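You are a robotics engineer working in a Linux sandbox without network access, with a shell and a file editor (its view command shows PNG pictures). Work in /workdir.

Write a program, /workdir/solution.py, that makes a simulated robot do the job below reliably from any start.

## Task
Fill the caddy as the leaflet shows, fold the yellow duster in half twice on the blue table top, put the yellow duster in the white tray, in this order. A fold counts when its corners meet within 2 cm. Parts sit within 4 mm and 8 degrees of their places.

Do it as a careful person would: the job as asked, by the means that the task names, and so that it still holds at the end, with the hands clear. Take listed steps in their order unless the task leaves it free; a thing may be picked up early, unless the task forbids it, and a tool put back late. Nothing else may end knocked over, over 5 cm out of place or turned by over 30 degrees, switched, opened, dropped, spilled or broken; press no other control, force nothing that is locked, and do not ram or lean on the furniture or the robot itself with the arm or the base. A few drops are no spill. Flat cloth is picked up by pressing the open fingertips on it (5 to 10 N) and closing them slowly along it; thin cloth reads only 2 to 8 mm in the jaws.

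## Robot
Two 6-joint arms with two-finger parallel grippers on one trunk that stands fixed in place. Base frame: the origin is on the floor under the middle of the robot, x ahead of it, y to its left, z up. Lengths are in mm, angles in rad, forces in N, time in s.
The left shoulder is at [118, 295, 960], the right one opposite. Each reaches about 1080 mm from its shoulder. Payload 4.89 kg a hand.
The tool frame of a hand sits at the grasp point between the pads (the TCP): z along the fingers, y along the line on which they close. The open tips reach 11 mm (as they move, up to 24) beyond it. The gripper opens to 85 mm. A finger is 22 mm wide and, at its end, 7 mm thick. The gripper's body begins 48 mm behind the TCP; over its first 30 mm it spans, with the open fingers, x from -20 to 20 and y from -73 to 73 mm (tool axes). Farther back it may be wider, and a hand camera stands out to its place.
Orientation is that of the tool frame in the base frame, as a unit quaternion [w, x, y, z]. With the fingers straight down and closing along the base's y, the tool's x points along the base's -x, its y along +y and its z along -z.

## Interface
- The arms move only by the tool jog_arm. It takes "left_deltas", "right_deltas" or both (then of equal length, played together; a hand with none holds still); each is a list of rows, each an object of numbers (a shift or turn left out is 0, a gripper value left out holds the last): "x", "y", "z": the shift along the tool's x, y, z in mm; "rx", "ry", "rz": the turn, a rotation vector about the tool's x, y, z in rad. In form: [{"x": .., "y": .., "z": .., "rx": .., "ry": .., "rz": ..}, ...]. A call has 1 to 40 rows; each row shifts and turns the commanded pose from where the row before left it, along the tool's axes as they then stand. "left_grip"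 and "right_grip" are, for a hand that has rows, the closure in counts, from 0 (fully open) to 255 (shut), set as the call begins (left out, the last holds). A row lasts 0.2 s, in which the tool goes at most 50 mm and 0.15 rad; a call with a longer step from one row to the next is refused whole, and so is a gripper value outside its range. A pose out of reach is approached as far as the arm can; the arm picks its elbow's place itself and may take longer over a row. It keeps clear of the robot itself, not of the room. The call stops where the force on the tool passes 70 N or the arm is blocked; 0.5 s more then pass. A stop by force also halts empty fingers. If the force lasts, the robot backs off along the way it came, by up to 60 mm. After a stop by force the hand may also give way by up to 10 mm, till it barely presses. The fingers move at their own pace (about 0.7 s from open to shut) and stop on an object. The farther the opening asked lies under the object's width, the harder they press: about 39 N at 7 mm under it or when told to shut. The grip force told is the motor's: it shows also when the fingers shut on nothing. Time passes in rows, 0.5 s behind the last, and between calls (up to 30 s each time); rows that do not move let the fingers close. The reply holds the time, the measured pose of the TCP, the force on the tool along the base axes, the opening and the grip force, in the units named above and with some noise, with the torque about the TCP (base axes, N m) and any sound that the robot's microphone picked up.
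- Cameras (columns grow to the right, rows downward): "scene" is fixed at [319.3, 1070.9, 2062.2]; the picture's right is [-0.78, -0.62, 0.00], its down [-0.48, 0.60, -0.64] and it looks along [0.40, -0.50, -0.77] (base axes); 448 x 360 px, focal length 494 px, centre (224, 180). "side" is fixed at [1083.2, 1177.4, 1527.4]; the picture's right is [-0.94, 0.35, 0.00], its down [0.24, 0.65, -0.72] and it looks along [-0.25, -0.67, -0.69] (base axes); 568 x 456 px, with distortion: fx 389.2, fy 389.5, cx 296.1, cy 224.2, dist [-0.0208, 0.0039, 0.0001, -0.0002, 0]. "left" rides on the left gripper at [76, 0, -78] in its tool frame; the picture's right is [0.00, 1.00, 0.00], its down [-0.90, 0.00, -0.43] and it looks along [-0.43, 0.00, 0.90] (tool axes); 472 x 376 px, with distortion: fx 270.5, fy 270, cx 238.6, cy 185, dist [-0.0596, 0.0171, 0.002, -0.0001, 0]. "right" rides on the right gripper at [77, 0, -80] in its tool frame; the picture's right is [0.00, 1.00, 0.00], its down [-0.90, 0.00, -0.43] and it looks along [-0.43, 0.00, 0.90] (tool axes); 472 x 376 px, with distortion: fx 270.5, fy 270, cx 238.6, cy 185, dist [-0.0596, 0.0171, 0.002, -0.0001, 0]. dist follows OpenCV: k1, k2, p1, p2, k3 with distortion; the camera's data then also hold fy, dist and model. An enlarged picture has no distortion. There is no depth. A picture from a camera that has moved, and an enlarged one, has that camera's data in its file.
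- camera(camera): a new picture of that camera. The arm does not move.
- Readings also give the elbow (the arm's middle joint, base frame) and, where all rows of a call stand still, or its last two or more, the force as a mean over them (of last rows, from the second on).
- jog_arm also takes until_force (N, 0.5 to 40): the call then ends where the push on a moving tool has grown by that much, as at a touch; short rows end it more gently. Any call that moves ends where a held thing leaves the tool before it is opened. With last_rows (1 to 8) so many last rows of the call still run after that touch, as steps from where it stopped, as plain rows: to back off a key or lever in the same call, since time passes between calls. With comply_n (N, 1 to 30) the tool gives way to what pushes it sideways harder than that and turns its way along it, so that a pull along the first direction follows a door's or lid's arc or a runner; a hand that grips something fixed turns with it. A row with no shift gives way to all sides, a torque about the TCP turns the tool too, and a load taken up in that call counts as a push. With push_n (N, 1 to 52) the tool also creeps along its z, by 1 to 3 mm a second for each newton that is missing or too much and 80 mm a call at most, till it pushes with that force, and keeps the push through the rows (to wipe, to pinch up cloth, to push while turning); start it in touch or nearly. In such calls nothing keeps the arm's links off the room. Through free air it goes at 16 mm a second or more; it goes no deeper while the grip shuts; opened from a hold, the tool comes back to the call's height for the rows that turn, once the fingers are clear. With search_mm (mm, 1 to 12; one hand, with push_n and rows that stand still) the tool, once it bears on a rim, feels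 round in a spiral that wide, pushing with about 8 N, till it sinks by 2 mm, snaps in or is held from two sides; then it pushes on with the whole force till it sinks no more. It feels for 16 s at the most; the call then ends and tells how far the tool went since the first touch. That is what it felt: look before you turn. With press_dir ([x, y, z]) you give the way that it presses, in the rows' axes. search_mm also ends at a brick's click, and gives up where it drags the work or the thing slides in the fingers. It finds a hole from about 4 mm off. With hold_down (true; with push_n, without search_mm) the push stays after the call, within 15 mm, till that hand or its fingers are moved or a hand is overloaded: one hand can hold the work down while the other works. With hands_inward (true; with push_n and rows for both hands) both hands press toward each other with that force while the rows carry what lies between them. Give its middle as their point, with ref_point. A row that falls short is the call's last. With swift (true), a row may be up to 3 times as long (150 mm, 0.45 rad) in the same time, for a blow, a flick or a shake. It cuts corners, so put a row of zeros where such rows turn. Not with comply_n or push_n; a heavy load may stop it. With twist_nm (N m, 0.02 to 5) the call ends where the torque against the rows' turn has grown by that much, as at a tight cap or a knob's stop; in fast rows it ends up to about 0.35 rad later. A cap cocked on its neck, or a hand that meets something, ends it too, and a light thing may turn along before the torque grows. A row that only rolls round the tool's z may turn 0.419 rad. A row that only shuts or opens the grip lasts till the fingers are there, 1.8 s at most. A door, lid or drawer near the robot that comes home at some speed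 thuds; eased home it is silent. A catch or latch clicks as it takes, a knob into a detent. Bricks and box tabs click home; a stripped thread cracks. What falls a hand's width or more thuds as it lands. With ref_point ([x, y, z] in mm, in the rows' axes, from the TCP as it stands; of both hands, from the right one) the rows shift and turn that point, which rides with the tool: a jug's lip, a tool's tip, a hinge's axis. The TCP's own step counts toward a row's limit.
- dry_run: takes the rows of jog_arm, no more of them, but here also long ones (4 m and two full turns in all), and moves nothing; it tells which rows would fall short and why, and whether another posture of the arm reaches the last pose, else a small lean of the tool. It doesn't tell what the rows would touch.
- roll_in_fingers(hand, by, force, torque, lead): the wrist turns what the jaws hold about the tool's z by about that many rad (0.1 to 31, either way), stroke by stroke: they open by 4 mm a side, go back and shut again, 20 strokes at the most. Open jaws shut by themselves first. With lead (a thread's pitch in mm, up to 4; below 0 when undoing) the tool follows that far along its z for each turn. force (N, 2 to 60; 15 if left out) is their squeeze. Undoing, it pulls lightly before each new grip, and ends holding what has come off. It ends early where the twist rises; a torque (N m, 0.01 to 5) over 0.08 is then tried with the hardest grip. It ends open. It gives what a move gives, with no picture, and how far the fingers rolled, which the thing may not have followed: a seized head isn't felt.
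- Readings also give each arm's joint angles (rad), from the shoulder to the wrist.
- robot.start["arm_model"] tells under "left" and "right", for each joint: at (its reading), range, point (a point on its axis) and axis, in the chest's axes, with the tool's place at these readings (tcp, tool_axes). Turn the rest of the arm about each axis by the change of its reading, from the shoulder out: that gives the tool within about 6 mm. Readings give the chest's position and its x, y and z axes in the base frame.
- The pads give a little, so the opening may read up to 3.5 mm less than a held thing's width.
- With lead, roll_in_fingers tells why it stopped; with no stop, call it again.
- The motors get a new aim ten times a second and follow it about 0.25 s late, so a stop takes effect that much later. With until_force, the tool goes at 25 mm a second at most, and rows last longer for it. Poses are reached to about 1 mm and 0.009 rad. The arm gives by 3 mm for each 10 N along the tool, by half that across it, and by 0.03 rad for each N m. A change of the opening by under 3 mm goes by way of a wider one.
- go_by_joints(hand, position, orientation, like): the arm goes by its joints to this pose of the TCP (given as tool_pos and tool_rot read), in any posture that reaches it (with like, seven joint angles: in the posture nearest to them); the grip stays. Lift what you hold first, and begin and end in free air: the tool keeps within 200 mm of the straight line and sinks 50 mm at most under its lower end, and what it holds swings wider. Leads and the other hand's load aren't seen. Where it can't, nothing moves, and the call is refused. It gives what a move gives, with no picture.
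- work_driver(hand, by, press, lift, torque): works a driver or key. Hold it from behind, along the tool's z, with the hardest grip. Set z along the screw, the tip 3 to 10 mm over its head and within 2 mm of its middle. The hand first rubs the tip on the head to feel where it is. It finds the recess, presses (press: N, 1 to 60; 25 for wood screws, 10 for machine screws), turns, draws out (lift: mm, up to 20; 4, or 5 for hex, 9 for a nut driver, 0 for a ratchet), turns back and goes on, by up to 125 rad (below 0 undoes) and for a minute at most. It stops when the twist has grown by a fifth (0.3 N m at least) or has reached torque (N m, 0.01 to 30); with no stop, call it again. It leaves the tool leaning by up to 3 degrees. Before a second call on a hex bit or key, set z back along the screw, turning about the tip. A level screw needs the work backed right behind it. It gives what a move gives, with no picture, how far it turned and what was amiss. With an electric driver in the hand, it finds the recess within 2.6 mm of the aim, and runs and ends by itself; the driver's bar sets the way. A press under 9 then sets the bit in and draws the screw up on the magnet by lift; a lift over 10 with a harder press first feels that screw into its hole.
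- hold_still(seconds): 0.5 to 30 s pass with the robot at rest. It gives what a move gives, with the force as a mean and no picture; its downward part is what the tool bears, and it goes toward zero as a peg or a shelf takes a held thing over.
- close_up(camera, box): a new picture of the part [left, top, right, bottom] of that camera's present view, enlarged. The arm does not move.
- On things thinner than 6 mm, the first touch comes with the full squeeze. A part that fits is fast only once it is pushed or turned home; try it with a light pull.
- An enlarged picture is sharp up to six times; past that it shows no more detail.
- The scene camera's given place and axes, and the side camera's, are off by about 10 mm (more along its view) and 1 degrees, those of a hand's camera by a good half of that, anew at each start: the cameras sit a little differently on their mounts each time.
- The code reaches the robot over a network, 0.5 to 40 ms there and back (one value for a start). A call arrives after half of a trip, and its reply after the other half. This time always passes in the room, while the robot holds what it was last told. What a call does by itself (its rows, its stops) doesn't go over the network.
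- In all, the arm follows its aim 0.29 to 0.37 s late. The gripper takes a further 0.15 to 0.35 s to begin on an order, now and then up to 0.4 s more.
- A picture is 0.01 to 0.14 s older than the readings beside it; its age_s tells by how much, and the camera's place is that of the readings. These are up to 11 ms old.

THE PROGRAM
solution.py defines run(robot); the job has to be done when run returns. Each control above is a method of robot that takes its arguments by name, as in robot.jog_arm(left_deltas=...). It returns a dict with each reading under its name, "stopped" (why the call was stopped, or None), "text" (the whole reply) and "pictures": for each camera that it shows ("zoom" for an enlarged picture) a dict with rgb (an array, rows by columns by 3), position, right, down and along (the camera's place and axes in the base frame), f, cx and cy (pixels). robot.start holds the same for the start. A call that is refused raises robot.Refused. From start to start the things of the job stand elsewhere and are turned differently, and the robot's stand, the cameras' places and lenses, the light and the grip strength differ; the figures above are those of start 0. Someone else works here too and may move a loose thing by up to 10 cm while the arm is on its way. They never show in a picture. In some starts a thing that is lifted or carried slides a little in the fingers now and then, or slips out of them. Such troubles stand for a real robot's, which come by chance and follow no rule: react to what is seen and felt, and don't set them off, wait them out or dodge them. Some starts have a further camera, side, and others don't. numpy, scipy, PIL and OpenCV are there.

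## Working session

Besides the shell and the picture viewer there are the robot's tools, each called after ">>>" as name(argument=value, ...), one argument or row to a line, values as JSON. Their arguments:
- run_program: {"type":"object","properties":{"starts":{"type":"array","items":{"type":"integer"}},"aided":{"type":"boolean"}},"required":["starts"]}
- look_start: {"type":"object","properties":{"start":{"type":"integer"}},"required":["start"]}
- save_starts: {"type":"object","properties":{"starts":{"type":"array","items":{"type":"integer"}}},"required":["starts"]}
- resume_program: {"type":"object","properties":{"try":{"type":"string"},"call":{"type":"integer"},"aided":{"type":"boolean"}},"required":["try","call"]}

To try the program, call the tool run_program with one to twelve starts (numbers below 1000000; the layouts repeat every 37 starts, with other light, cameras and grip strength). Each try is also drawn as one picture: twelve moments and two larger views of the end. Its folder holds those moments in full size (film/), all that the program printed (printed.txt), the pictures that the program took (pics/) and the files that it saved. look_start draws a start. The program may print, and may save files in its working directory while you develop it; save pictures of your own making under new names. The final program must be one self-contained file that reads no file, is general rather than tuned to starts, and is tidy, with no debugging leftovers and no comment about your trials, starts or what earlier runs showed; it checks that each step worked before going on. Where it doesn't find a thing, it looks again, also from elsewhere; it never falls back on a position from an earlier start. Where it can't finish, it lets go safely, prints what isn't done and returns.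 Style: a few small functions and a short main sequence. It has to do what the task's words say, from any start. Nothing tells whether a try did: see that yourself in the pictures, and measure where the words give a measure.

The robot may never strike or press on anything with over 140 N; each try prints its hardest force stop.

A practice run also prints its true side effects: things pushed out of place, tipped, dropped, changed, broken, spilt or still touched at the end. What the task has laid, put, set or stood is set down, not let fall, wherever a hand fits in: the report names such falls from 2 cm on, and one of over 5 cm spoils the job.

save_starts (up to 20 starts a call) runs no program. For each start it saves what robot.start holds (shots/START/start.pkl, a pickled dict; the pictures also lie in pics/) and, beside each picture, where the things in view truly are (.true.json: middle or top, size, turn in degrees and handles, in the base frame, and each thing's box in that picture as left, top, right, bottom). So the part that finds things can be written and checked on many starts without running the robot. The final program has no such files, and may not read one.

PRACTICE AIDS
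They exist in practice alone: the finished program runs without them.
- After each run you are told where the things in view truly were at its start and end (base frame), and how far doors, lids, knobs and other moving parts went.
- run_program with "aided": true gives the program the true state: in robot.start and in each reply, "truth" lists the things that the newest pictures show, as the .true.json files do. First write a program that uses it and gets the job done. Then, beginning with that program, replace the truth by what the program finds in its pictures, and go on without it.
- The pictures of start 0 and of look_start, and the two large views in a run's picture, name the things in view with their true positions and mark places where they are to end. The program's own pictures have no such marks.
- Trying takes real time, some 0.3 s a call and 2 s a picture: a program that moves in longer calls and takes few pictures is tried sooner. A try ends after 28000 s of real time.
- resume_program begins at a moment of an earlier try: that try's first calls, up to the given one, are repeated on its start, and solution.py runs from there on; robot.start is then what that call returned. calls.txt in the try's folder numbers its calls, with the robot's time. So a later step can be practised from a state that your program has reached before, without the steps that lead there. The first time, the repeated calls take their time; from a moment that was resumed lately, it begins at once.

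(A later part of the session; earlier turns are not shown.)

```bash
cd /workdir; cat src/85_hands.py src/87_lanes.py
```

```text
# ---------------------------------------------------------------- hands on cloth
# A step of a hand is x, y, z of its fingertips, the bearing along which it closes, and how far its palm tips that way.
# A way is a list of steps for one or two hands, of which the first is on the cloth.

LEANS = np.radians(np.arange(-60, 61, 7.5))
BALL_RADII = np.r_[50, 55, 50, 50, np.full(14, 55), 105, 85]


def wrapped(angle):
    return (angle + np.pi) % (2 * np.pi) - np.pi


def steps_at(points, bearings, tilts=0):
    return np.c_[points, bearings + np.zeros(len(points)), tilts + np.zeros(len(points))]


def grips(room, points, directions):
    """Steps with the fingertips on whatever lies under the points, closing along these directions."""
    return steps_at(np.c_[points[:, :2], room.ground(points)], bearing(directions))


def pair(middle, angle, span):
    """The places of two hands that stand this far apart along a line."""
    return middle + np.outer((span / 2, -span / 2), heading(np.float64(angle)))


def hand_options(arm, sky, step, flip, pinching):
    """The best poses of the hand for a step, and their costs. To pinch, it may only lean along the fingertips."""
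    lean, tilt = (grid(LEANS[3:-3], [step[4]]) if pinching else grid(LEANS, [step[4], *LEANS])).T[..., None]
    out, ridge = heading(step[3]), heading(step[3] + np.pi / 2)
    fingers = np.sin(lean) * ridge - np.cos(lean) * (np.sin(tilt) * out + np.cos(tilt) * Z)
    poses = frame(step[:3] + 11 * np.abs(np.sin(lean)) * Z, flip * ridge, fingers) @ pose(-finger_tip(0) * Z)
    costs = (lean ** 2 + (tilt - step[4]) ** 2)[:, 0]
    best = np.flatnonzero(arm.reaches(poses) & (fingers[:, 2] < -0.4))
    best = best[np.argsort(costs[best])][:80]
    best = best[sky.hand_gap(arm, poses[best], 40 if pinching else 15, 3) > -12]
    return poses[best], costs[best]


def arm_balls(arm, poses):
    """Centres of balls that fill the hand, the wrist, the forearm and the upper arm."""
    links = arm.links(poses)
    aside = -135 * arm.side * arm.wrist(at(poses), axis(poses, 2))[0]
    upper = np.stack([links[:, -1] + aside, (links[:, -1] + arm.shoulder) / 2 + aside], axis=1)
    return np.concatenate([carry(poses, [(0, 0, -45), (0, 0, -105), (55, 0, -100), (0, 0, -170)]), links, upper], axis=1)


def stance(arms, sky, steps, flips, pinching):
    """Poses for a step of one or both hands that lean little and keep the arms apart; None if there are none."""
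    options = [hand_options(arm, sky, step, flip, pinching) for arm, step, flip in zip(arms, steps, flips)]
    if not all(len(costs) for _, costs in options):
        return None
    if len(arms) == 1:
        return [options[0][0][0]]
    (first, first_costs), (second, second_costs) = options
    distances = norm(arm_balls(arms[0], first)[:, None, :, None] - arm_balls(arms[1], second)[:, None])
    gaps = np.min(distances - BALL_RADII - BALL_RADII[:, None], axis=(2, 3))
    costs = first_costs[:, None] + second_costs + (np.maximum(55 - gaps, 0) / 45) ** 2
    i, j = np.unravel_index(costs.argmin(), costs.shape)
    return [first[i], second[j]] if gaps[i, j] > 12 else None


def hand_paths(arms, sky, way):
    """Each hand's poses along the way; None if one of its steps cannot be taken."""
    way, poses = np.array(way), {}
    upright = frame(way[..., :3], heading(way[..., 3] + np.pi / 2), -Z)
    rolls = [np.unwrap(arm.roll(upright[:, k])) for k, arm in enumerate(arms)]
    flips = [np.sign(np.cos((roll.max() + roll.min()) / 2)) for roll in rolls]
    for k in np.roll(range(len(way)), 1):
        poses[k] = stance(arms, sky, way[k], flips, k == 0)
        if poses[k] is None:
            return None
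    return dict(zip(arms, np.swapaxes([poses[k] for k in range(len(way))], 0, 1)))


def strain(arm, points):
    """Grows with the lean that the hand needs to get to the points; infinite where it plainly cannot."""
    distance = norm((points - arm.shoulder)[..., :2])
    return np.where(distance < 1070, (np.maximum(distance - 880, 0) / 100) ** 2, np.inf)


def effort(arms, way):
    """How far the hands must stretch on this way, and how much the arms cross."""
    points = np.array(way)[..., :3]
    crossing = unit(points[:, 0] - points[:, -1]) @ unit(arms[-1].shoulder - arms[0].shoulder)
    return sum(strain(arm, points[:, k]).max() for k, arm in enumerate(arms)) + 8 * max(crossing.max() - 0.2, 0)


def easiest(sky, choices):
    """Of choices of a cost, arms and a way: the hands' paths for the best way that they can go, and that way."""
    costs = np.array([cost + effort(arms, way) for cost, arms, way in choices])
    for k in np.argsort(costs)[:min(60, np.isfinite(costs).sum())]:
        _, arms, way = choices[k]
        paths = hand_paths(arms, sky, way)
        if paths:
            return paths, np.array(way)
    raise Trouble("the hands cannot get to the duster")


def follow(paths, first, last=None, **options):
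    return move({arm: path[first:last] for arm, path in paths.items()}, **options)


def touch_down(paths, sky, opening):
    """Put the fingertips on the cloth where their paths begin."""
    for arm, path in paths.items():
        travel(arm, sky, shifted(path[0], HOVER * Z), opening=opening, speed=240, low=True)
    for arm, path in paths.items():
        arm.settle_at(shifted(path[0], 30 * Z))
        arm.go(shifted(path[0], -12 * Z), speed=25, until_force=4)


def pinch(paths, sky, opening, thinnest=1):
    """Press the open fingertips on the cloth and close them along it."""
    touch_down(paths, sky, opening)
    jog({arm: [np.zeros(6)] * 5 for arm in paths}, opening=0, push_n=7)
    if min(arm.opening for arm in paths) < thinnest:
        jog({arm: [np.zeros(6)] * 5 for arm in paths}, opening=opening, push_n=4)
        let_loose(paths, opening)
        raise Trouble("the fingers missed the duster")


def draw_out(paths, k):
    """Part the two hands as their step k says, but only till the cloth is taut; they then keep that span."""
    if follow(paths, k, k + 1, speed=20, until_force=2.5):
        first, second = paths
        short = norm(at(paths[first][k]) - at(paths[second][k])) - norm(at(first.pose) - at(second.pose))
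        inward = (short / 2 + 12) * unit(at(paths[second]) - at(paths[first]))
        paths[first], paths[second] = shifted(paths[first], inward), shifted(paths[second], -inward)
    follow(paths, k, k + 1)


def let_loose(arms, opening, backward=False):
    """Open the hands and take them off the cloth: straight up or, from under a layer, first backward."""
    jog({arm: [np.zeros(6)] for arm in arms}, opening=opening)
    move({arm: [shifted(arm.pose, -45 * (axis(arm.pose, 2) if backward else -Z))] for arm in arms}, speed=60)
    move({arm: [shifted(arm.pose, 50 * Z + 15 * level(arm.shoulder - at(arm.pose)))] for arm in arms}, speed=150)


# ---------------------------------------------------------------- where to lay cloth
# A lane is a pose on the table along whose x axis the hands draw the cloth that trails behind them.
# A profile lists for each step the x and z in the lane, and how far the palms tip forward.

DUSTER = 328
TENT_SPAN, TENT_LENGTH = 400, 215
TENT_PROFILE = np.array([(-290, 255, 0), (-290, 235, 0), (-220, 190, 0), (-108, 100, 0), (0, 10, 0)])


def over_the_edge(length, end):
    """The profile that lets cloth of this length hang free in front of the table and draws it over the edge."""
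    return [(-55, length + 40, 0), (-55, 50, 0), (10, 38, 0.3), (end / 2, 25, 0.5), (end, 12, 0.6)]


def obstacles(room):
    """For each cell of the room's chart, how bad it is for the duster to lie there."""
    points = room.chart.points
    bad = 2 * room.on(points, "board") + 3 * room.on(points, "tray") + 4 * ~room.on(points, "table")
    return ndimage.gaussian_filter(bad + 10.0 * (room.on(points, "caddy") | room.clutter), 3)


def find_bay(room):
    """The lane from the table's front edge, near the board, in which the open duster finds room."""
    patch = grid(np.linspace(30, DUSTER + 20, 12), np.linspace(-1, 1, 61) * (DUSTER / 2 + 10), [0])
    poses = room.table @ pose(grid([-TABLE_HALF[0]], np.arange(-400, 400, 4), [0]))
    costs = room.chart.read(obstacles(room), carry(poses, patch)).mean(axis=1) + norm(at(poses) - at(room.board)) / 2000
    return poses[costs.argmin()]


def tent_lanes(arms, room):
    """For each direction, the best lane for the duster hanging from a diagonal: cost, lane, and the first hand's side."""
    along, across = grid(np.linspace(0, 1, 7), np.linspace(-1, 1, 7)).T
    cloth = np.c_[20 - (TENT_LENGTH + 20) * along, (TENT_SPAN / 2 + 30) * (1 - along) * across, 0 * along]
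    spots = Chart(room.table, TABLE_HALF, 8).points.reshape(-1, 3)
    spots, bad = spots[norm(spots - at(room.bay)) < 400], obstacles(room)
    for angle in np.radians(np.arange(0, 360, 15)):
        poses = pose(spots, (bearing(axis(room.table, 0)) + angle) * Z)
        cover = 40 * room.chart.read(bad, carry(poses, cloth)).mean(axis=1)
        cover += 40 * room.chart.read(bad > 8, carry(poses, cloth - 75 * X)).mean(axis=1)
        for side in (1, -1):
            stops = [grid(TENT_PROFILE[[0, -1], 0], [y * TENT_SPAN / 2], [0]) for y in (side, -side)]
            best = np.argmin(cover + sum(strain(arm, carry(poses, own)).max(axis=1) for arm, own in zip(arms, stops)))
            yield cover[best], poses[best], side


def laying(start, span, lane, side, profile):
    """The way on which two hands lift the cloth, part to this span, turn square to the lane and follow the profile."""
    middle, line = start[:, :3].mean(axis=0), bearing(start[0, :3] - start[1, :3])
    turn = wrapped(bearing(side * axis(lane, 1)) - line)
    stops = carry(lane, np.insert(np.array(profile)[:, :2], 1, 0, axis=1))
    top = np.r_[middle[:2], stops[0, 2]]
    way = [start + (0, 0, rise, 0, 0) for rise in (0, 60, top[2] - middle[2])]
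    way += [steps_at(pair(top + t * (stops[0] - top), line + t * turn, span), start[:, 3] + t * turn) for t in (0, 0.5)]
    forward = heading(start[:, 3] + turn) @ axis(lane, 0)
    return way + [steps_at(pair(stop, line + turn, span), start[:, 3] + turn, tilt * forward)
                  for stop, (_, _, tilt) in zip(stops, profile)]
```

```bash
cd /workdir; cat src/88_outline.py src/90_duster.py
```

```text
# ---------------------------------------------------------------- seeing the duster

class Duster:
    """What the duster's outline tells: its sharp tips, the four-cornered shape nearest to it, and how it is folded."""

    def __init__(self, outline):
        self.outline, self.middle = outline, outline.mean(axis=0)
        self.share = cv2.contourArea(np.float32(outline[:, :2])) / DUSTER ** 2
        back, ahead = (np.array([unit(np.roll(outline, way * k, axis=0) - outline) for k in (6, 18)]) for way in (1, -1))
        angles = np.arctan2(np.cross(ahead, back)[..., 2], dot(ahead, back)) % (2 * np.pi)
        blunt = (0.7, 0.3) @ angles
        tips = (blunt == ndimage.minimum_filter1d(blunt, 31, mode="wrap")) & (blunt < 2.6)
        self.tips, self.bluntness = outline[tips], np.maximum(blunt[tips] - 1.8, 0)
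        self.outward = -unit(back[1] + ahead[1])[tips]
        self.corners = self.four_corners()
        self.sides = norm(np.roll(self.corners, -1, axis=0) - self.corners)
        rim = np.concatenate([spaced(a, b, 1.5) for a, b in zip(self.corners, np.roll(self.corners, -1, axis=0))])
        self.ragged = max(cKDTree(rim).query(outline)[0].max(), cKDTree(outline).query(self.corners)[0].max())

    def four_corners(self):
        """Where the lines meet that fit the middles of the outline's four sides."""
        middle, size, angle = cv2.minAreaRect(np.float32(self.outline[:, :2]))
        self.size = np.sort(size)
        T = pose(np.r_[middle, self.middle[2]], np.radians(angle) * Z)
        own, lines = local(T, self.outline) / np.r_[size, 2] * 2, []
        for normal in (-Y, X, Y, -X):
            side = self.outline[own @ normal > 1.3 * np.abs(own @ np.cross(Z, normal)), :2]
            if len(side) < 2:
                return box(T, np.divide(size, 2), 0)[[0, 4, 6, 2]]
            dx, dy, x, y = cv2.fitLine(np.float32(side), cv2.DIST_L1, 0, 0.01, 0.01).ravel()
            lines.append(np.cross((x, y, 1), (x + dx, y + dy, 1.0)))
        crossings = np.cross(np.roll(lines, 1, axis=0), lines)
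        return crossings / crossings[:, 2:] * (1, 1, self.middle[2])

    def lies_folded(self, times):
        """Whether the outline is that of the duster folded in half so many times, with its corners together."""
        wanted = DUSTER / np.array(((1, 1), (2, 1), (2, 2))[times])
        if times == 0:
            return self.ragged < 20 and np.abs(self.sides - DUSTER).max() < 20
        return self.ragged < 14 and np.all(self.size < wanted * 1.04 + 3) and np.all(np.sort(self.sides)[::2] > wanted - 14)


def see_duster(arms, room, sky, near, height=2):
    """The duster as it shows from right above. Where it is not near the spot, the table is searched."""
    park(arms[1])
    chart = Chart(shifted(room.table, height * Z), TABLE_HALF + 10, 1)
    for spot in (near, *carry(room.table, grid([-100], [-350, 0, 350], [0]))):
        yellow, width = np.zeros(chart.shape), None
        for _ in range(2):
            view = look(arms[0], room.table, spot, (-20, 0, 420), width=width, sky=sky)
            share, seen = chart.share([view], duster_pixels)
            yellow = np.where(seen > 0.9, share, yellow)
            patch = next(blobs(yellow > 0.5), None)
            if patch is None:
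                break
            spot = chart.points[patch].mean(axis=0)
            width = 2 * norm(chart.points[patch] - spot).max() + 40
        else:
            cells = max(cv2.findContours(np.uint8(patch), cv2.RETR_EXTERNAL, cv2.CHAIN_APPROX_NONE)[0], key=len)[:, 0]
            return Duster(ndimage.gaussian_filter1d(chart.points[cells[:, 1], cells[:, 0]], 1, axis=0, mode="wrap"))
    raise Trouble("the duster was not found")


# ---------------------------------------------------------------- spreading, folding and putting away the duster

INSET = 23


def trail(arm, room, aside=0):
    """Let what one hand holds hang free, and lay it out behind the hand in the bay."""
    upright = arm.rolled(at(room.bay), -Z, np.clip(arm.roll(arm.pose), -2.5, 2.5))
    stops = carry(room.bay, [(110, aside, 470), (35, aside, 440), (120, aside, 260), (290, aside, 36)])
    arm.go(shifted(arm.pose, 60 * Z), *[arm.within_reach(shifted(upright, stop - at(upright))) for stop in stops], speed=130)
    let_loose([arm], 40)


def put_down(arms, room):
    """After a mishap, lay what is still held on the table, with one hand."""
    holding = [arm for arm in arms if 0.8 < arm.opening < 10]
    for arm in arms:
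        if arm not in holding[:1]:
            let_loose([arm], 40)
            park(arm)
    if holding:
        trail(holding[0], room)


def fetch(arm, room, sky, duster, costs, aside=0):
    """Take the duster by the tip that costs least, and lay it in the bay."""
    starts = grips(room, duster.tips - 18 * duster.outward, duster.outward)
    paths, _ = easiest(sky, [(cost, [arm], [start[None]]) for cost, start in zip(costs, starts)])
    pinch(paths, sky, 40)
    trail(arm, room, aside)


def tent_choices(arms, room, duster):
    """Ways to take the duster by two far tips and lay it out as a triangle, with its bulk trailing."""
    lanes = sorted(tent_lanes(arms, room), key=lambda lane: lane[0])[:24]
    for ends in map(list, permutations(range(len(duster.tips)), 2)):
        a, b = tips = duster.tips[ends]
        start = grips(room, tips - 18 * duster.outward[ends], duster.outward[ends])
        for cost, lane, side in lanes:
            if norm(a - b) > 130 and side * np.cross(a - b, duster.middle - b)[2] > 0:
                cost += 12 * duster.bluntness[ends].sum() - norm(a - b) / 20
                yield cost, arms, laying(start, TENT_SPAN, lane, side, TENT_PROFILE)


def sheet_choices(arms, room, duster, bite):
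    """Ways to take the duster by the two ends of an edge and draw it onto the table, best with that edge turned back."""
    for ends in map(list, permutations(range(len(duster.tips)), 2)):
        a, b = tips = duster.tips[ends]
        line = level(a - b)
        out = np.cross(Z, line) * np.sign(np.cross(Z, line) @ (a - duster.middle))
        bulge = np.max((duster.outline - a) @ out)
        start = grips(room, tips - np.outer((INSET, -INSET), line) - (bite - 20) * out, out)
        cost = 4 * duster.bluntness[ends].sum() + bulge / 8 + max(abs(norm(a - b) - DUSTER + 10) - 15, 0) / 15
        for end in (DUSTER - 5, 240, 200, 175, 155, 140) if 130 < norm(a - b) < DUSTER + 35 else ():
            way = laying(start, DUSTER - 2 * INSET, room.bay, arms[0].side, over_the_edge(DUSTER - 38, end))
            yield cost + 3 * (way[-1][0, 4] > 0) + (DUSTER - end) / 30, arms, way


def slide(arm, room, sky, first, last):
    """Press on the duster in the bay, and slide it in from one x to another."""
    way = [grips(room, carry(room.bay, [(x, 0, 0)]), axis(room.bay, 1)) for x in (first, last)]
    paths, _ = easiest(sky, [(0, [arm], way)])
    touch_down(paths, sky, FULLY_OPEN)
    arm.go(shifted(paths[arm][1], at(arm.pose) - at(paths[arm][0])), speed=60, push_n=5)
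    let_loose([arm], FULLY_OPEN)


def spread_out(arms, room, sky, duster, folded):
    """Get the duster one step nearer to lying flat. One that was folded amiss is taken by its top layer."""
    as_sheet = folded or duster.share > 0.36
    choices = sheet_choices(arms, room, duster, 55 if folded else 38) if as_sheet else tent_choices(arms, room, duster)
    try:
        paths, way = easiest(sky, list(choices))
    except Trouble:
        return fetch(arms[0], room, sky, duster, duster.bluntness)
    pinch(paths, sky, 40)
    follow(paths, 1, 3, speed=150)
    draw_out(paths, 3)
    follow(paths, 4, speed=120)
    let_loose(arms, 40)
    end = local(room.bay, way[-1, 0, :3])[0]
    if as_sheet and end < DUSTER - 20:
        park(arms[1])
        slide(arms[0], room, sky, end - 25, DUSTER - 30)


def fold(arms, room, sky, duster):
    """Lift the duster by the line on which it is to be folded, and draw it, hanging in half, onto the table."""
    choices = []
    for corners in (np.roll(duster.corners, k, axis=0) for k in range(4)):
        a, b = corners[:2].mean(axis=0), corners[2:].mean(axis=0)
        across = (norm(corners[0] - corners[1]) + norm(corners[2] - corners[3])) / 2
        start = grips(room, np.array([a, b]) + np.outer((INSET, -INSET), unit(b - a)), np.cross(Z, b - a))
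        for end in (180, 160, 150, 142) if across > 0.8 * DUSTER else ():
            way = laying(start, norm(b - a) - 2 * INSET - 3, room.bay, arms[0].side, over_the_edge(DUSTER / 2 - 15, end))
            choices.append((abs(across - DUSTER) / 5 - end / 40, arms, way))
    paths, _ = easiest(sky, choices)
    pinch(paths, sky, 70, 1 if duster.share > 0.7 else 3)
    follow(paths, 1, 7, speed=130)
    follow(paths, 7, speed=100)
    let_loose(arms, 22, backward=True)


def find_tray(arm, room, sky):
    view = look(arm, room.table, at(room.tray), (-60, 0, 450), sky=sky)
    room.tray = locate([view], "white", TRAY_HALF, Chart(room.tray, (260, 260), 4))


def put_in_tray(arms, room, duster, closed_side):
    """Take the folded duster by the middle of its closed side and draw it over the tray's rim; returns that side's way."""
    sky = Skyline(room, PARTS)
    middles = (duster.corners + np.roll(duster.corners, 1, axis=0)) / 2
    k = np.argmax(middles @ closed_side)
    out = level(middles[k] - middles[k - 2])
    start, choices = grips(room, middles[k:k + 1] - 19 * out, out) + (0, 0, 0, 0, 0.14), []
    for lane in room.tray @ pose((4 - TRAY_HEIGHT) * Z, np.outer(np.arange(4) * np.pi / 2, Z)):
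        turn = wrapped(bearing(axis(lane, 0)) - bearing(out))
        down = [steps_at(carry(lane, [(x, 0, z)]), bearing(out) + turn, tilt)
                for x, z, tilt in ((-180, 187, 0), (-175, 140, 0), (-95, 107, 0.07), (-16, 68, 0.14), (52, 12, 0.2))]
        way = [start, start + (0, 0, 60, 0, 0), start + (0, 0, 170, 0, 0), *down]
        choices += [(0.3 * abs(turn) + cost, [arm], way) for cost, arm in enumerate(arms)]
    paths, way = easiest(sky, choices)
    if arms[0] not in paths:
        park(arms[0])
    pinch(paths, sky, 48, 3)
    follow(paths, 1, 4, speed=130)
    follow(paths, 4, speed=100)
    let_loose(paths, 22, backward=True)
    return heading(way[-1, 0, 3])


def in_the_tray(room, duster):
    return outside(local(room.tray, duster.outline), TRAY_HALF).max() < -3


def fold_and_put_away(arms, room):
    """Look at the duster, take the step that its shape calls for, and so on till it lies folded in the tray."""
    room.duster[:], room.bay = False, find_bay(room)
    near, made, closed_side = carry(room.bay, [DUSTER / 2 * X])[0], 0, None
    for _ in range(18):
        sky = Skyline(room, PARTS)
        try:
            duster = see_duster(arms, room, sky, near, 2 + 3 * made)
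            folds = max((times for times in range(made + 1) if duster.lies_folded(times)), default=None)
            near, folded, made = carry(room.bay, [DUSTER / 2 * X])[0], made > 0 and duster.ragged < 60, folds or 0
            if folds is None:
                spread_out(arms, room, sky, duster, folded)
            elif folds < 2:
                fold(arms, room, sky, duster)
                made, closed_side = folds + 1, axis(room.bay, 0)
            else:
                find_tray(arms[0], room, sky)
                if in_the_tray(room, duster):
                    return
                closed_side, near = put_in_tray(arms, room, duster, closed_side), at(room.tray)
        except Trouble as trouble:
            print(trouble)
            put_down(arms, room)
    print("the duster does not lie folded twice in the tray")
```

```bash
cd /workdir; cat src/10_geom.py src/20_arm.py src/70_plan.py src/75_look.py
```

```text
"""Fill the track care caddy, fold the yellow duster twice and lay it in the white tray.

Lengths are in mm. A pose is a 4 x 4 matrix; most helpers also take stacks of poses.
"""
import copy
from itertools import permutations
from types import SimpleNamespace

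import cv2
import numpy as np
from scipy import linalg, ndimage
from scipy.spatial import cKDTree
from scipy.spatial.transform import Rotation

X, Y, Z = np.eye(3)


class Trouble(Exception):
    """A step did not work out."""


# ---------------------------------------------------------------- geometry

def norm(v):
    return np.linalg.norm(v, axis=-1)


def unit(v):
    return np.asarray(v, float) / np.maximum(norm(v), 1e-9)[..., None]


def dot(a, b):
    return np.sum(a * b, axis=-1)


def pose(shift=(0, 0, 0), turn=(0, 0, 0)):
    """The pose with this position and this rotation vector."""
    shift, turn = np.broadcast_arrays(np.asarray(shift, float), np.asarray(turn, float))
    T = np.zeros(shift.shape[:-1] + (4, 4))
    T[..., :3, :3] = Rotation.from_rotvec(turn.reshape(-1, 3).copy()).as_matrix().reshape(shift.shape + (3,))
    T[..., :3, 3], T[..., 3, 3] = shift, 1
    return T


def frame(origin, x, z):
    """The pose at origin with this z axis, and its x axis as near to x as can be."""
    origin, x, z = np.broadcast_arrays(origin, x, unit(z))
    y = unit(np.cross(z, x))
    T = pose(origin)
    T[..., :3, :3] = np.stack([np.cross(y, z), y, z], axis=-1)
    return T


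def at(T):
    return T[..., :3, 3]


def axis(T, k):
    return T[..., :3, k]


def carry(T, points):
    """Points (n x 3) given in T, expressed in T's parent frame."""
    return np.asarray(points, float) @ np.swapaxes(T[..., :3, :3], -1, -2) + at(T)[..., None, :]


def local(T, points):
    """Points given in T's parent frame, expressed in T."""
    return (points - at(T)) @ T[:3, :3]


def shifted(T, by):
    return pose(by) @ T


def step_between(A, B):
    """Shift and rotation vector that take pose A to pose B, in A's axes."""
    D = np.linalg.inv(A) @ B
    return np.r_[at(D), Rotation.from_matrix(D[:3, :3]).as_rotvec()]


def heading(angle):
    return np.stack([np.cos(angle), np.sin(angle), 0 * angle], axis=-1)


def bearing(v):
    return np.arctan2(v[..., 1], v[..., 0])


def level(v):
    return unit(v * [1, 1, 0])


def grid(*ranges):
    """All combinations of the ranges' values, one per row."""
    return np.stack(np.meshgrid(*ranges, indexing="ij"), axis=-1).reshape(-1, len(ranges)).astype(float)


# ---------------------------------------------------------------- arms

UPPER_ARM, FOREARM, WRIST_OFFSET, WRIST_LINK, TOOL_LENGTH = 425, 392, 134, 100, 242
REACH = 803
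MOST_ROLL = 2.95
FULLY_OPEN = 85


def finger_tip(opening):
    """How far the fingers reach beyond the TCP."""
    return 24 - 13 * (opening / FULLY_OPEN) ** 2.7


def finger_points(opening):
    """Points on the skin of the two fingers and their links (2 x n x 3), in the tool frame."""
    tip, pad = finger_tip(opening), opening / 2
    cuts = np.array([(tip, pad, pad + 7, 11), (tip - 7, pad, pad + 13, 11), (tip - 37, pad, pad + 17, 11),
                     (tip - 47, 0.8 * pad + 2, pad + 31, 19), (-48, 0, 52 + 0.5 * pad, 20), (-90, 0, 63 + 0.2 * pad, 20)])
    cuts = np.concatenate([np.linspace(a, b, n) for a, b, n in zip(cuts, cuts[1:], (2, 5, 3, 4, 4))])
    across, along = np.array([(a, b) for a, b in grid([-1, -0.5, 0, 0.5, 1], [0, 0.33, 0.67, 1]) if abs(a) == 1 or b % 1 == 0]).T
    z, inner, outer, half = cuts.T[..., None]
    finger = np.stack(np.broadcast_arrays(half * across, inner + along * (outer - inner), z), axis=-1).reshape(-1, 3)
    return np.array([finger, finger * [1, -1, 1]])


HAND_BODY = np.concatenate([
    grid(np.linspace(66, 98, 3), [-14, 0, 14], [-118, -100, -80]),
    grid([-54, -36, 40], [-17, 0, 17], [-124, -103, -82]),
    [np.r_[40 * heading(a)[:2], z] for a, z in grid(np.arange(12) * np.pi / 6, np.arange(-230, -90, 19))]])


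class Arm:
    """One arm: its latest readings, its kinematics and its hand camera."""

    def __init__(self, robot, name, readings):
        self.robot, self.name, self.readings = robot, name, readings
        self.side = 1 if name == "left" else -1
        self.shoulder = np.array(robot.start["arm_model"][name]["point"][0]) + robot.start["chest position"]
        self.lens = lens = robot.start["pictures"][name]
        self.camera_in_tool = np.linalg.inv(self.pose) @ frame(lens["position"], lens["right"], lens["along"])
        self.mount_error, self.balance = np.eye(4), None

    @property
    def pose(self):
        return pose(self.readings[self.name + "_tool_pos"],
                    Rotation.from_quat(np.roll(self.readings[self.name + "_tool_rot"], -1)).as_rotvec())

    @property
    def opening(self):
        return self.readings[self.name + "_grip_width"]

    @property
    def holds(self):
        return self.readings[self.name + "_gripper_force"] > 10 and self.opening > 0.3

    @property
    def force(self):
        return np.array(self.readings[self.name + "_ft_force"])

    def wrist(self, tcp, z):
        """Normal of the arm's plane, direction of the last wrist link, and that link's inner end."""
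        centre = tcp - TOOL_LENGTH * z - self.shoulder
        swing = bearing(centre) + self.side * np.arcsin(np.minimum(1, WRIST_OFFSET / norm(centre[..., :2])))
        normal = heading(swing + np.pi / 2)
        link = unit(np.cross(z, normal))
        return normal, link, centre - WRIST_LINK * link + self.side * WRIST_OFFSET * normal

    def roll(self, T):
        _, link, _ = self.wrist(at(T), axis(T, 2))
        return np.arctan2(dot(axis(T, 2), np.cross(link, axis(T, 0))), -dot(link, axis(T, 0)))

    def rolled(self, tcp, z, roll):
        """The tool pose with this position, finger direction and angle of the last joint."""
        _, link, _ = self.wrist(tcp, z)
        return frame(tcp, np.sin(roll)[..., None] * np.cross(z, link) - np.cos(roll)[..., None] * link, z)

    def reaches(self, T):
        normal, _, inner = self.wrist(at(T), axis(T, 2))
        outward = dot(inner, np.cross(normal, Z))
        return (norm(inner) < REACH) & (outward > 120) & (np.abs(self.roll(T)) < MOST_ROLL)

    def links(self, T):
        """Centres of balls of about 50 mm radius that fill the wrist and the forearm."""
        normal, link, inner = self.wrist(at(T), axis(T, 2))
        span = np.minimum(norm(inner), UPPER_ARM + FOREARM - 1)[..., None]
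        ahead = (UPPER_ARM ** 2 - FOREARM ** 2 + span ** 2) / (2 * span)
        elbow = ahead * unit(inner) + np.sqrt(UPPER_ARM ** 2 - ahead ** 2) * np.cross(unit(inner), normal)
        joint = inner - self.side * WRIST_OFFSET * normal
        balls = [joint + s * link for s in (0, 50, 100)] + [inner + self.side * s * normal for s in (-80, -35, 15)]
        balls += [inner + t * (elbow - inner) for t in np.linspace(0.12, 1, 8)]
        return np.stack(balls, axis=-2) + self.shoulder

    def between(self, A, B, count):
        """Poses from A to B on a straight line, with the last joint turning evenly within its range."""
        t = np.arange(1, count + 1) / count
        blend = lambda a, b: a + np.multiply.outer(t, b - a)
        return self.rolled(blend(at(A), at(B)), unit(blend(axis(A, 2), axis(B, 2))), blend(self.roll(A), self.roll(B)))

    def rows_needed(self, A, B, speed):
        turns = Rotation.from_matrix(np.r_[[A], self.between(A, B, 20)][:, :3, :3])
        fastest = 20 * (turns[:-1].inv() * turns[1:]).magnitude().max()
        return int(max(norm(at(B) - at(A)) / (0.2 * speed), fastest / 0.135)) + 1

    def within_reach(self, T):
        """The pose, drawn toward the shoulder as far as it takes to reach it."""
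        poses = shifted(T, np.outer(np.arange(0, 200, 5), level(self.shoulder - at(T))))
        return poses[np.argmax(self.reaches(poses))]

    def go(self, *path, **options):
        return move({self: path}, **options)

    def settle_at(self, T, **options):
        """Go to T and trim away what is left of the error."""
        for _ in range(3):
            self.go(T, **options)
            error = step_between(self.pose, T)
            if norm(error[:3]) < 0.6 and norm(error[3:]) < 0.007:
                break

    def grip(self, opening, **options):
        jog({self: [np.zeros(6)] * options.pop("rows", 1)}, opening=opening, **options)


def jog(rows, opening=None, **options):
    """Play rows of steps on one or both arms. True if the call ended at a touch that was asked for."""
    first = next(iter(rows))
    for start in range(0, len(rows[first]), 40):
        call = dict(options)
        for arm, steps in rows.items():
            call[arm.name + "_deltas"] = [dict(zip(("x", "y", "z", "rx", "ry", "rz"), map(float, step)))
                                          for step in steps[start:start + 40]]
            if opening is not None and start == 0:
                call[arm.name + "_grip"] = int(np.clip(255 - 3 * opening, 0, 255))
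        try:
            first.readings.update(first.robot.jog_arm(**call))
        except first.robot.Refused as refusal:
            raise Trouble(f"a move was refused: {refusal}")
        stop = first.readings["stopped"]
        if stop and "as much as was asked" not in stop and ("search_mm" not in options or "left the tool" in stop):
            raise Trouble(f"a move {stop}")
        if stop:
            return True
    return False


def move(paths, speed=200, **options):
    """Take one or both arms through equally many poses, in step with each other."""
    trail = {arm: [arm.pose] for arm in paths}
    for goals in zip(*paths.values()):
        count = max(arm.rows_needed(trail[arm][-1], goal, speed) for arm, goal in zip(paths, goals))
        for arm, goal in zip(paths, goals):
            trail[arm] += list(arm.between(trail[arm][-1], goal, count))
    rows = {arm: [step_between(A, B) for A, B in zip(poses, poses[1:])] for arm, poses in trail.items()}
    if "until_force" not in options:
        rows = {arm: r + [np.zeros(6)] for arm, r in rows.items()}
    touched = jog(rows, **options)
    if not touched and any(norm(at(arm.pose) - at(path[-1])) > 20 for arm, path in paths.items()):
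        raise Trouble("a move fell short")
    return touched




# ---------------------------------------------------------------- keeping clear, and choosing a grasp

HOVER, WALL_HEIGHT = 70, 2000

# Room beside the part for each finger, room to keep round the fingers, and the cost of making do with that
BERTHS = ((8, 6, 0), (5.5, 3.5, 1.5), (13, 3.5, 2), (4, 2, 4))


class Skyline:
    """How high the table is built up at each spot, with these parts on it."""

    def __init__(self, room, parts):
        self.chart, self.base, self.grown = room.fine, at(room.table)[2], {}
        behind = np.maximum.accumulate(room.clutter)
        piles = [np.minimum(2.5 * room.chart.cell * depth + foot * (depth > 0), top)
                 for depth, foot, top in ((np.cumsum(behind, axis=0), 20, 290), (depth_in(room.duster), 5, 65))]
        points = self.chart.points
        rim = TRAY_HEIGHT * (np.abs(outside(local(room.tray, points), TRAY_HALF) + 3) < 4)
        self.heights = np.float32(np.max([room.chart.read(np.maximum(*piles), points), room.ground(points) - self.base, rim], axis=0))
        self.heights[self.chart.own[..., 0] > TABLE_HALF[0]] = WALL_HEIGHT
        for part in parts:
            if part.pose is not None:
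                self.add(part.shape, part.pose)

    def add(self, shape, T):
        points = carry(T, np.r_[shape.skin, shape.edge_table[0]])
        cells = np.round(local(self.chart.pose, points)[:, :2] / self.chart.cell + self.chart.count).astype(int)
        np.maximum.at(self.heights, tuple(np.clip(cells, 0, 2 * self.chart.count).T), points[:, 2] - self.base)

    def top(self, points, margin):
        """The height of the highest thing within the margin round each point."""
        if margin not in self.grown:
            size = 2 * round(margin / self.chart.cell) + 1
            kind = cv2.MORPH_ELLIPSE if margin < 20 else cv2.MORPH_RECT
            self.grown[margin] = cv2.dilate(self.heights, cv2.getStructuringElement(kind, (size, size)))
        return self.base + self.chart.read(self.grown[margin], points)

    def gap(self, points, margin):
        return np.min(points[..., 2] - self.top(points, margin), axis=-1)

    def hand_gap(self, arm, poses, opening, margin):
        """For each pose, how far the arm could sink before it touches something."""
        return np.min([self.gap(carry(poses, finger_points(opening).reshape(-1, 3)), margin),
                       self.gap(carry(poses, HAND_BODY), 14) - 6, self.gap(arm.links(poses), 50) - 55], axis=0)


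def travel(arm, sky, goal, load=None, opening=None, speed=200, low=False):
    """Go up as far as is needed to pass over everything, then across, then down to the goal."""
    start = arm.pose
    lowest = max(0 if low else at(start)[2], at(goal)[2], 0 if load is not None else sky.base + 135)
    for height in lowest + np.arange(0, 300, 12):
        up, over = (arm.within_reach(shifted(T, (height - at(T)[2]) * Z)) for T in (start, goal))
        path = np.r_[[up], arm.between(up, over, 40)]
        gap = sky.hand_gap(arm, path, max(arm.opening, opening or 0), 12).min()
        if gap > 12 and (load is None or sky.gap(carry(path, load), 12).min() > 12):
            return arm.go(up, over, goal, speed=speed, opening=opening)
    raise Trouble("there is no free way")


def symmetries(shape):
    """The poses that lay the shape on itself."""
    turns = pose(turn=np.outer(np.arange(0, 6.2, np.pi / (12 if shape.round else 1)), Z))
    return turns if shape.ends_differ else np.r_[turns, turns @ pose(shape.height * Z, np.pi * X)]


def grasps(shape):
    """For each pair of sides: the width, tool poses in the shape's frame that hold it there, and their costs."""
    widest = shape.rings[:, :2].max(axis=0)
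    top = shape.rings[shape.rings[:, 0] > 0.9 * widest[0], 2].max()
    pad = grid(np.linspace(-10, 10, 7), [0], -np.arange(1.5, 35, 3))
    for side in range(1 if shape.round else 2):
        width, span, along = 2 * widest[1 - side], 3.3 if shape.round else widest[side], (X, Y)[side]
        offsets = np.arange(-4, 5) * (max(span, 10) / 4)
        pitch, offset, height = grid(np.arange(-12, 12) * np.pi / 12, offsets, np.arange(top, 0, -1.5 - top / 25)).T[..., None]
        fingers = np.sin(pitch) * along - np.cos(pitch) * Z
        tips = frame(offset * along + height * Z, np.cross(np.cross(Z, along), fingers), fingers)
        touch = carry(tips, pad)
        touching = (np.abs(touch @ along) < span) & (touch[..., 2] > 0) & (touch[..., 2] < top)
        count = np.maximum(touching.sum(axis=1), 1)
        centre = np.sum(touch * touching[..., None], axis=1) / count[:, None]
        lopsided = np.abs(touching @ pad[:, 0]) / count + np.abs(centre @ along) / 2
        costs = (8 if shape.round else 20) / count + 0.12 * lopsided + 0.02 * np.abs(centre[:, 2] - top / 2)
        yield width, (tips @ pose(-finger_tip(width) * Z))[count > 4], costs[count > 4]


def posture_costs(arm, sky, poses, width):
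    """What it costs the arm to take these poses; infinite where it plainly cannot."""
    costs = np.full(poses.shape[:-2], np.inf)
    steep = poses[..., 2, 2] < -0.48
    T = poses[steep]
    tips = grid([-11, 11], [-width / 2 - 9, width / 2 + 9], [finger_tip(width)])
    can = arm.reaches(T) & arm.reaches(shifted(T, HOVER * Z)) & (sky.gap(carry(T, tips), 0) > 1)
    costs[steep] = np.where(can, 3 * np.arccos(np.minimum(-T[:, 2, 2], 1)) ** 1.5 + 0.25 * np.abs(arm.roll(T)), np.inf)
    return costs


def berth_costs(arm, sky, poses, costs, width):
    """The costs with that of a tight spot added, and how wide to open the hand at each pose."""
    untried, openings, extra = np.isfinite(costs), np.zeros(costs.shape), np.full(costs.shape, np.inf)
    for room_for_finger, margin, cost in BERTHS:
        opening, fits = width + 2 * room_for_finger, untried.copy()
        fits[untried] = sky.hand_gap(arm, poses[untried], opening, margin) > 1.5
        extra[fits], openings[fits], untried = cost, opening, untried & ~fits
    return costs + extra, openings


def plan_transfer(arm, room, part, goal):
    """The best way to take the part from where it is to the goal in one grasp, or None."""
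    start = frame(at(part.pose), Z, axis(part.pose, 2)) if part.shape.round and part.pose[2, 2] < 0.98 else part.pose
    ends, skies, best = [T @ symmetries(part.shape) for T in (start, goal)], [], None
    for T in (start, goal):
        skies.append(Skyline(room, [other for other in PARTS if other is not part]))
        skies[-1].add(part.shape, T)
    for width, holds, costs in grasps(part.shape):
        postures = [posture_costs(arm, sky, end[:, None] @ holds, width) for sky, end in zip(skies, ends)]
        least = costs + postures[0].min(axis=0) + postures[1].min(axis=0)
        for batch in np.array_split(np.argsort(least), len(least) // 15):
            if least[batch[0]] >= (best.cost - 0.5 if best else np.inf):
                break
            (picking, pick_openings), (placing, place_openings) = (
                berth_costs(arm, sky, end[:, None] @ holds[batch], posture[:, batch], width)
                for sky, end, posture in zip(skies, ends, postures))
            total = costs[batch] + picking.min(axis=0) + placing.min(axis=0)
            k = total.argmin()
            i, j = picking[:, k].argmin(), placing[:, k].argmin()
            if total[k] < (best.cost if best else np.inf):
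                best = SimpleNamespace(cost=total[k], width=width, hold=holds[batch[k]], start=ends[0][i], goal=ends[1][j],
                                       pick_opening=pick_openings[i, k], place_opening=place_openings[j, k])
    return best


def free_spots(room, parts, near):
    """Bare, flat spots well away from these parts and all else, the nearest to a point first."""
    sky = Skyline(room, parts)
    spots = Chart(room.table, TABLE_HALF - 70, 15).points.reshape(-1, 3)
    spots[:, 2] = room.ground(spots)
    rim = np.abs(outside(local(room.board, spots), BOARD_HALF))
    spots = spots[(sky.top(spots, 50) < spots[:, 2] + 10) & (rim > 40) & ~room.on(spots, "caddy", "tray")]
    return spots[np.argsort(norm(spots - near))]


# ---------------------------------------------------------------- looking round

def look(arm, table, target, offset, turn=0, width=None, sky=None):
    """A picture of the target from this offset in the table's axes, or from as near to there as the arm gets."""
    eye = target + table[:3, :3] @ offset
    for _ in range(40):
        T = sight_pose(eye, target, bearing(axis(table, 0)) + turn)
        if not arm.reaches(T):
            eye = eye + 15 * level(arm.shoulder - eye)
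        elif sky and sky.hand_gap(arm, T, FULLY_OPEN, 12) < 20:
            eye = eye + 12 * Z - 6 * axis(table, 0)
        else:
            break
    opening = None if arm.holds else FULLY_OPEN
    if sky:
        travel(arm, sky, T, opening=opening, speed=240)
    else:
        arm.go(T, opening=opening, speed=240)
    return snap(arm, target if width else None, width)


def park(arm):
    arm.go(frame(np.array([440, 450 * arm.side, 1100]), -X, -Z), speed=240)


def find_table(robot, arms):
    """The table's rough pose from the fixed cameras; if they don't show it, again with the arms drawn back."""
    pictures = robot.start["pictures"]
    names = [name for name in pictures if name not in ("left", "right")]
    for _ in range(2):
        in_the_way = np.concatenate([arm.links(arm.pose) for arm in arms])
        views = [View(pictures[name], in_the_way=in_the_way) for name in names]
        table, match = find_rectangle(views, "table", TABLE_HALF + 20, Chart(pose((600, 0, TABLE_HEIGHT)), (1300, 1500), 20))
        if match > 0.2:
            return facing_away(table)
        for arm in arms:
            park(arm)
        pictures = {name: robot.camera(camera=name)["pictures"][name] for name in names}
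    raise Trouble("the blue table was not found")


def best_caddy(views, table):
    finds = [find_caddy(view, table) for view in views if view.shows["wood"].mean() > 0.04]
    return max(finds, key=lambda find: find[1], default=(table, 0))


def overview(arm, table):
    """Pictures of the whole table from high up, and the pose of the caddy in them."""
    views = []
    for x, ys in ((-150, (-390, -130, 130, 390)), (-50, (260, 0, -260))):
        views += [look(arm, table, carry(table, [(x, y, 0)])[0], (-130, 0, 470)) for y in ys]
        caddy, match = best_caddy(views[-len(ys):], table)
        if match > 22:
            return views, caddy
    raise Trouble("the caddy was not found")


def explore(arm, table):
    """Calibrate the hand's camera on the caddy's holes, and find the big things on the table."""
    views, caddy = overview(arm, table)
    stands = (((-30, 110, 270), -1.3), ((-10, 0, 290), 0), ((-30, -110, 270), 1.3), ((-150, 0, 250), 0))
    near = [look(arm, caddy, at(caddy), offset, turn, 190) for offset, turn in stands]
    views += [look(arm, caddy, carry(caddy, [(-40, y, 0)])[0], (-30, 0, 300)) for y in (-130, 130)]
    caddy, edges = fit_edges(CADDY, caddy, near + views, (12, 12, 9, 9, 6, 6, 4, 3, 2, 1.5, 1.5), (30, 30, 30, 0, 0, 0.1), calibrate=True)
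    if fit_edges(CADDY, caddy, near, (1.5,), np.zeros(6))[1] < 0.5:
        raise Trouble("the camera could not be calibrated on the caddy")
    table = shifted(table, (at(caddy)[2] - CADDY.height - BOARD_HEIGHT - at(table)[2]) * Z)
    room = Room(locate(views, "table", TABLE_HALF, Chart(table, TABLE_HALF + 200, 10)))
    room.caddy = caddy
    room.board = locate(views, "wood", BOARD_HALF, Chart(shifted(room.table, BOARD_HEIGHT * Z), TABLE_HALF, 6))
    room.tray = locate(views, "white", TRAY_HALF, Chart(shifted(room.table, TRAY_HEIGHT * Z), TABLE_HALF, 6))
    room.map_duster(views)
    room.map_clutter(views)
    return room


def track_caddy(room, views, start):
    """Fit the caddy anew, from this pose, to the rims that the parts leave in sight; they move along with it."""
    placed = [part for part in PARTS if part.placed]
    views = [view.without([carry(hole_of(start, part), part.shape.corners.clip([-99, -99, CADDY.depth], None))
                           for part in placed]) for view in views]
    caddy, edges = fit_edges(CADDY, start, views, (6, 4, 3, 2, 1.5, 1.5), (3, 3, 0, 0, 0, 0.01))
    if edges > 0.45 and norm(carry(caddy, CADDY.points) - carry(room.caddy, CADDY.points)).max() > 1.5:
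        room.caddy = caddy
        for part in placed:
            part.pose = hole_of(caddy, part)
    return edges > 0.45


def survey(arm, room, whole_table=False):
    """Look over the board and its surroundings, or over the whole table, and find the parts that are still loose."""
    middle = 0 if whole_table else local(room.table, at(room.board))[1] - 40
    front = [(-200, y, -110) for y in np.arange(-450, 451, 180) if whole_table or abs(y) < 300]
    back = [(-100 + 60 * whole_table, y, -10) for y in np.arange(420, -421, -210) if whole_table or abs(y) < 300]
    sky = Skyline(room, PARTS)
    views = [look(arm, room.table, carry(room.table, [(x, middle + y, 0)])[0], (lean, 0, 320), sky=sky)
             for x, y, lean in front + back]
    if not track_caddy(room, views, room.caddy):
        track_caddy(room, views, best_caddy(views, room.table)[0])
    room.map_duster(views)
    for view in views:
        room.weigh(view)
    for part in sorted(PARTS, key=lambda part: (not part.placed, PLAINEST_FIRST.index(part.shape.colours[0]))):
        if not part.placed:
            fits = search(room, part, views)
            part.leads = [T for score, _, T in fits[:3] if score > 0.14]
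            part.pose = part.leads[0] if part.leads else None
        for view in views if part.pose is not None else ():
            explain(view, part)


def close_look(arm, room, part, offset):
    """An enlarged picture of the part, without the parts that stand in front of it."""
    middle = middle_of(part)
    view = look(arm, room.table, middle, offset, width=55 + 0.7 * part.shape.height, sky=Skyline(room, PARTS))
    nearer = lambda other: norm((middle_of(other) - at(view.camera))[:2]) < norm((middle - at(view.camera))[:2])
    view = view.without([carry(other.pose, other.shape.corners) for other in PARTS if other.placed and nearer(other)])
    room.weigh(view)
    return view


def inspect(arm, room, part):
    """Follow the part's leads till enlarged pictures show it, and fit its pose to them; returns the pictures."""
    for part.pose in part.leads:
        views = []
        for offset in ((-90, 70, 220), (10, -70, 230), (-100, -50, 210)):
            views.append(close_look(arm, room, part, offset))
            if len(views) > 1:
                spots = middle_of(part) + grid(range(-15, 16, 3), range(-15, 16, 3), [0])
                poses = [part.pose, *likely_poses(room, part.shape, views, spots)]
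                _, edges, T = best_fit(room, part.shape, views, poses, 12)
                if edges > 0.5:
                    part.pose, part.leads = T, [T]
                    return views
    part.pose, part.leads = None, []
    raise Trouble(f"the {part.name} was not found")
```

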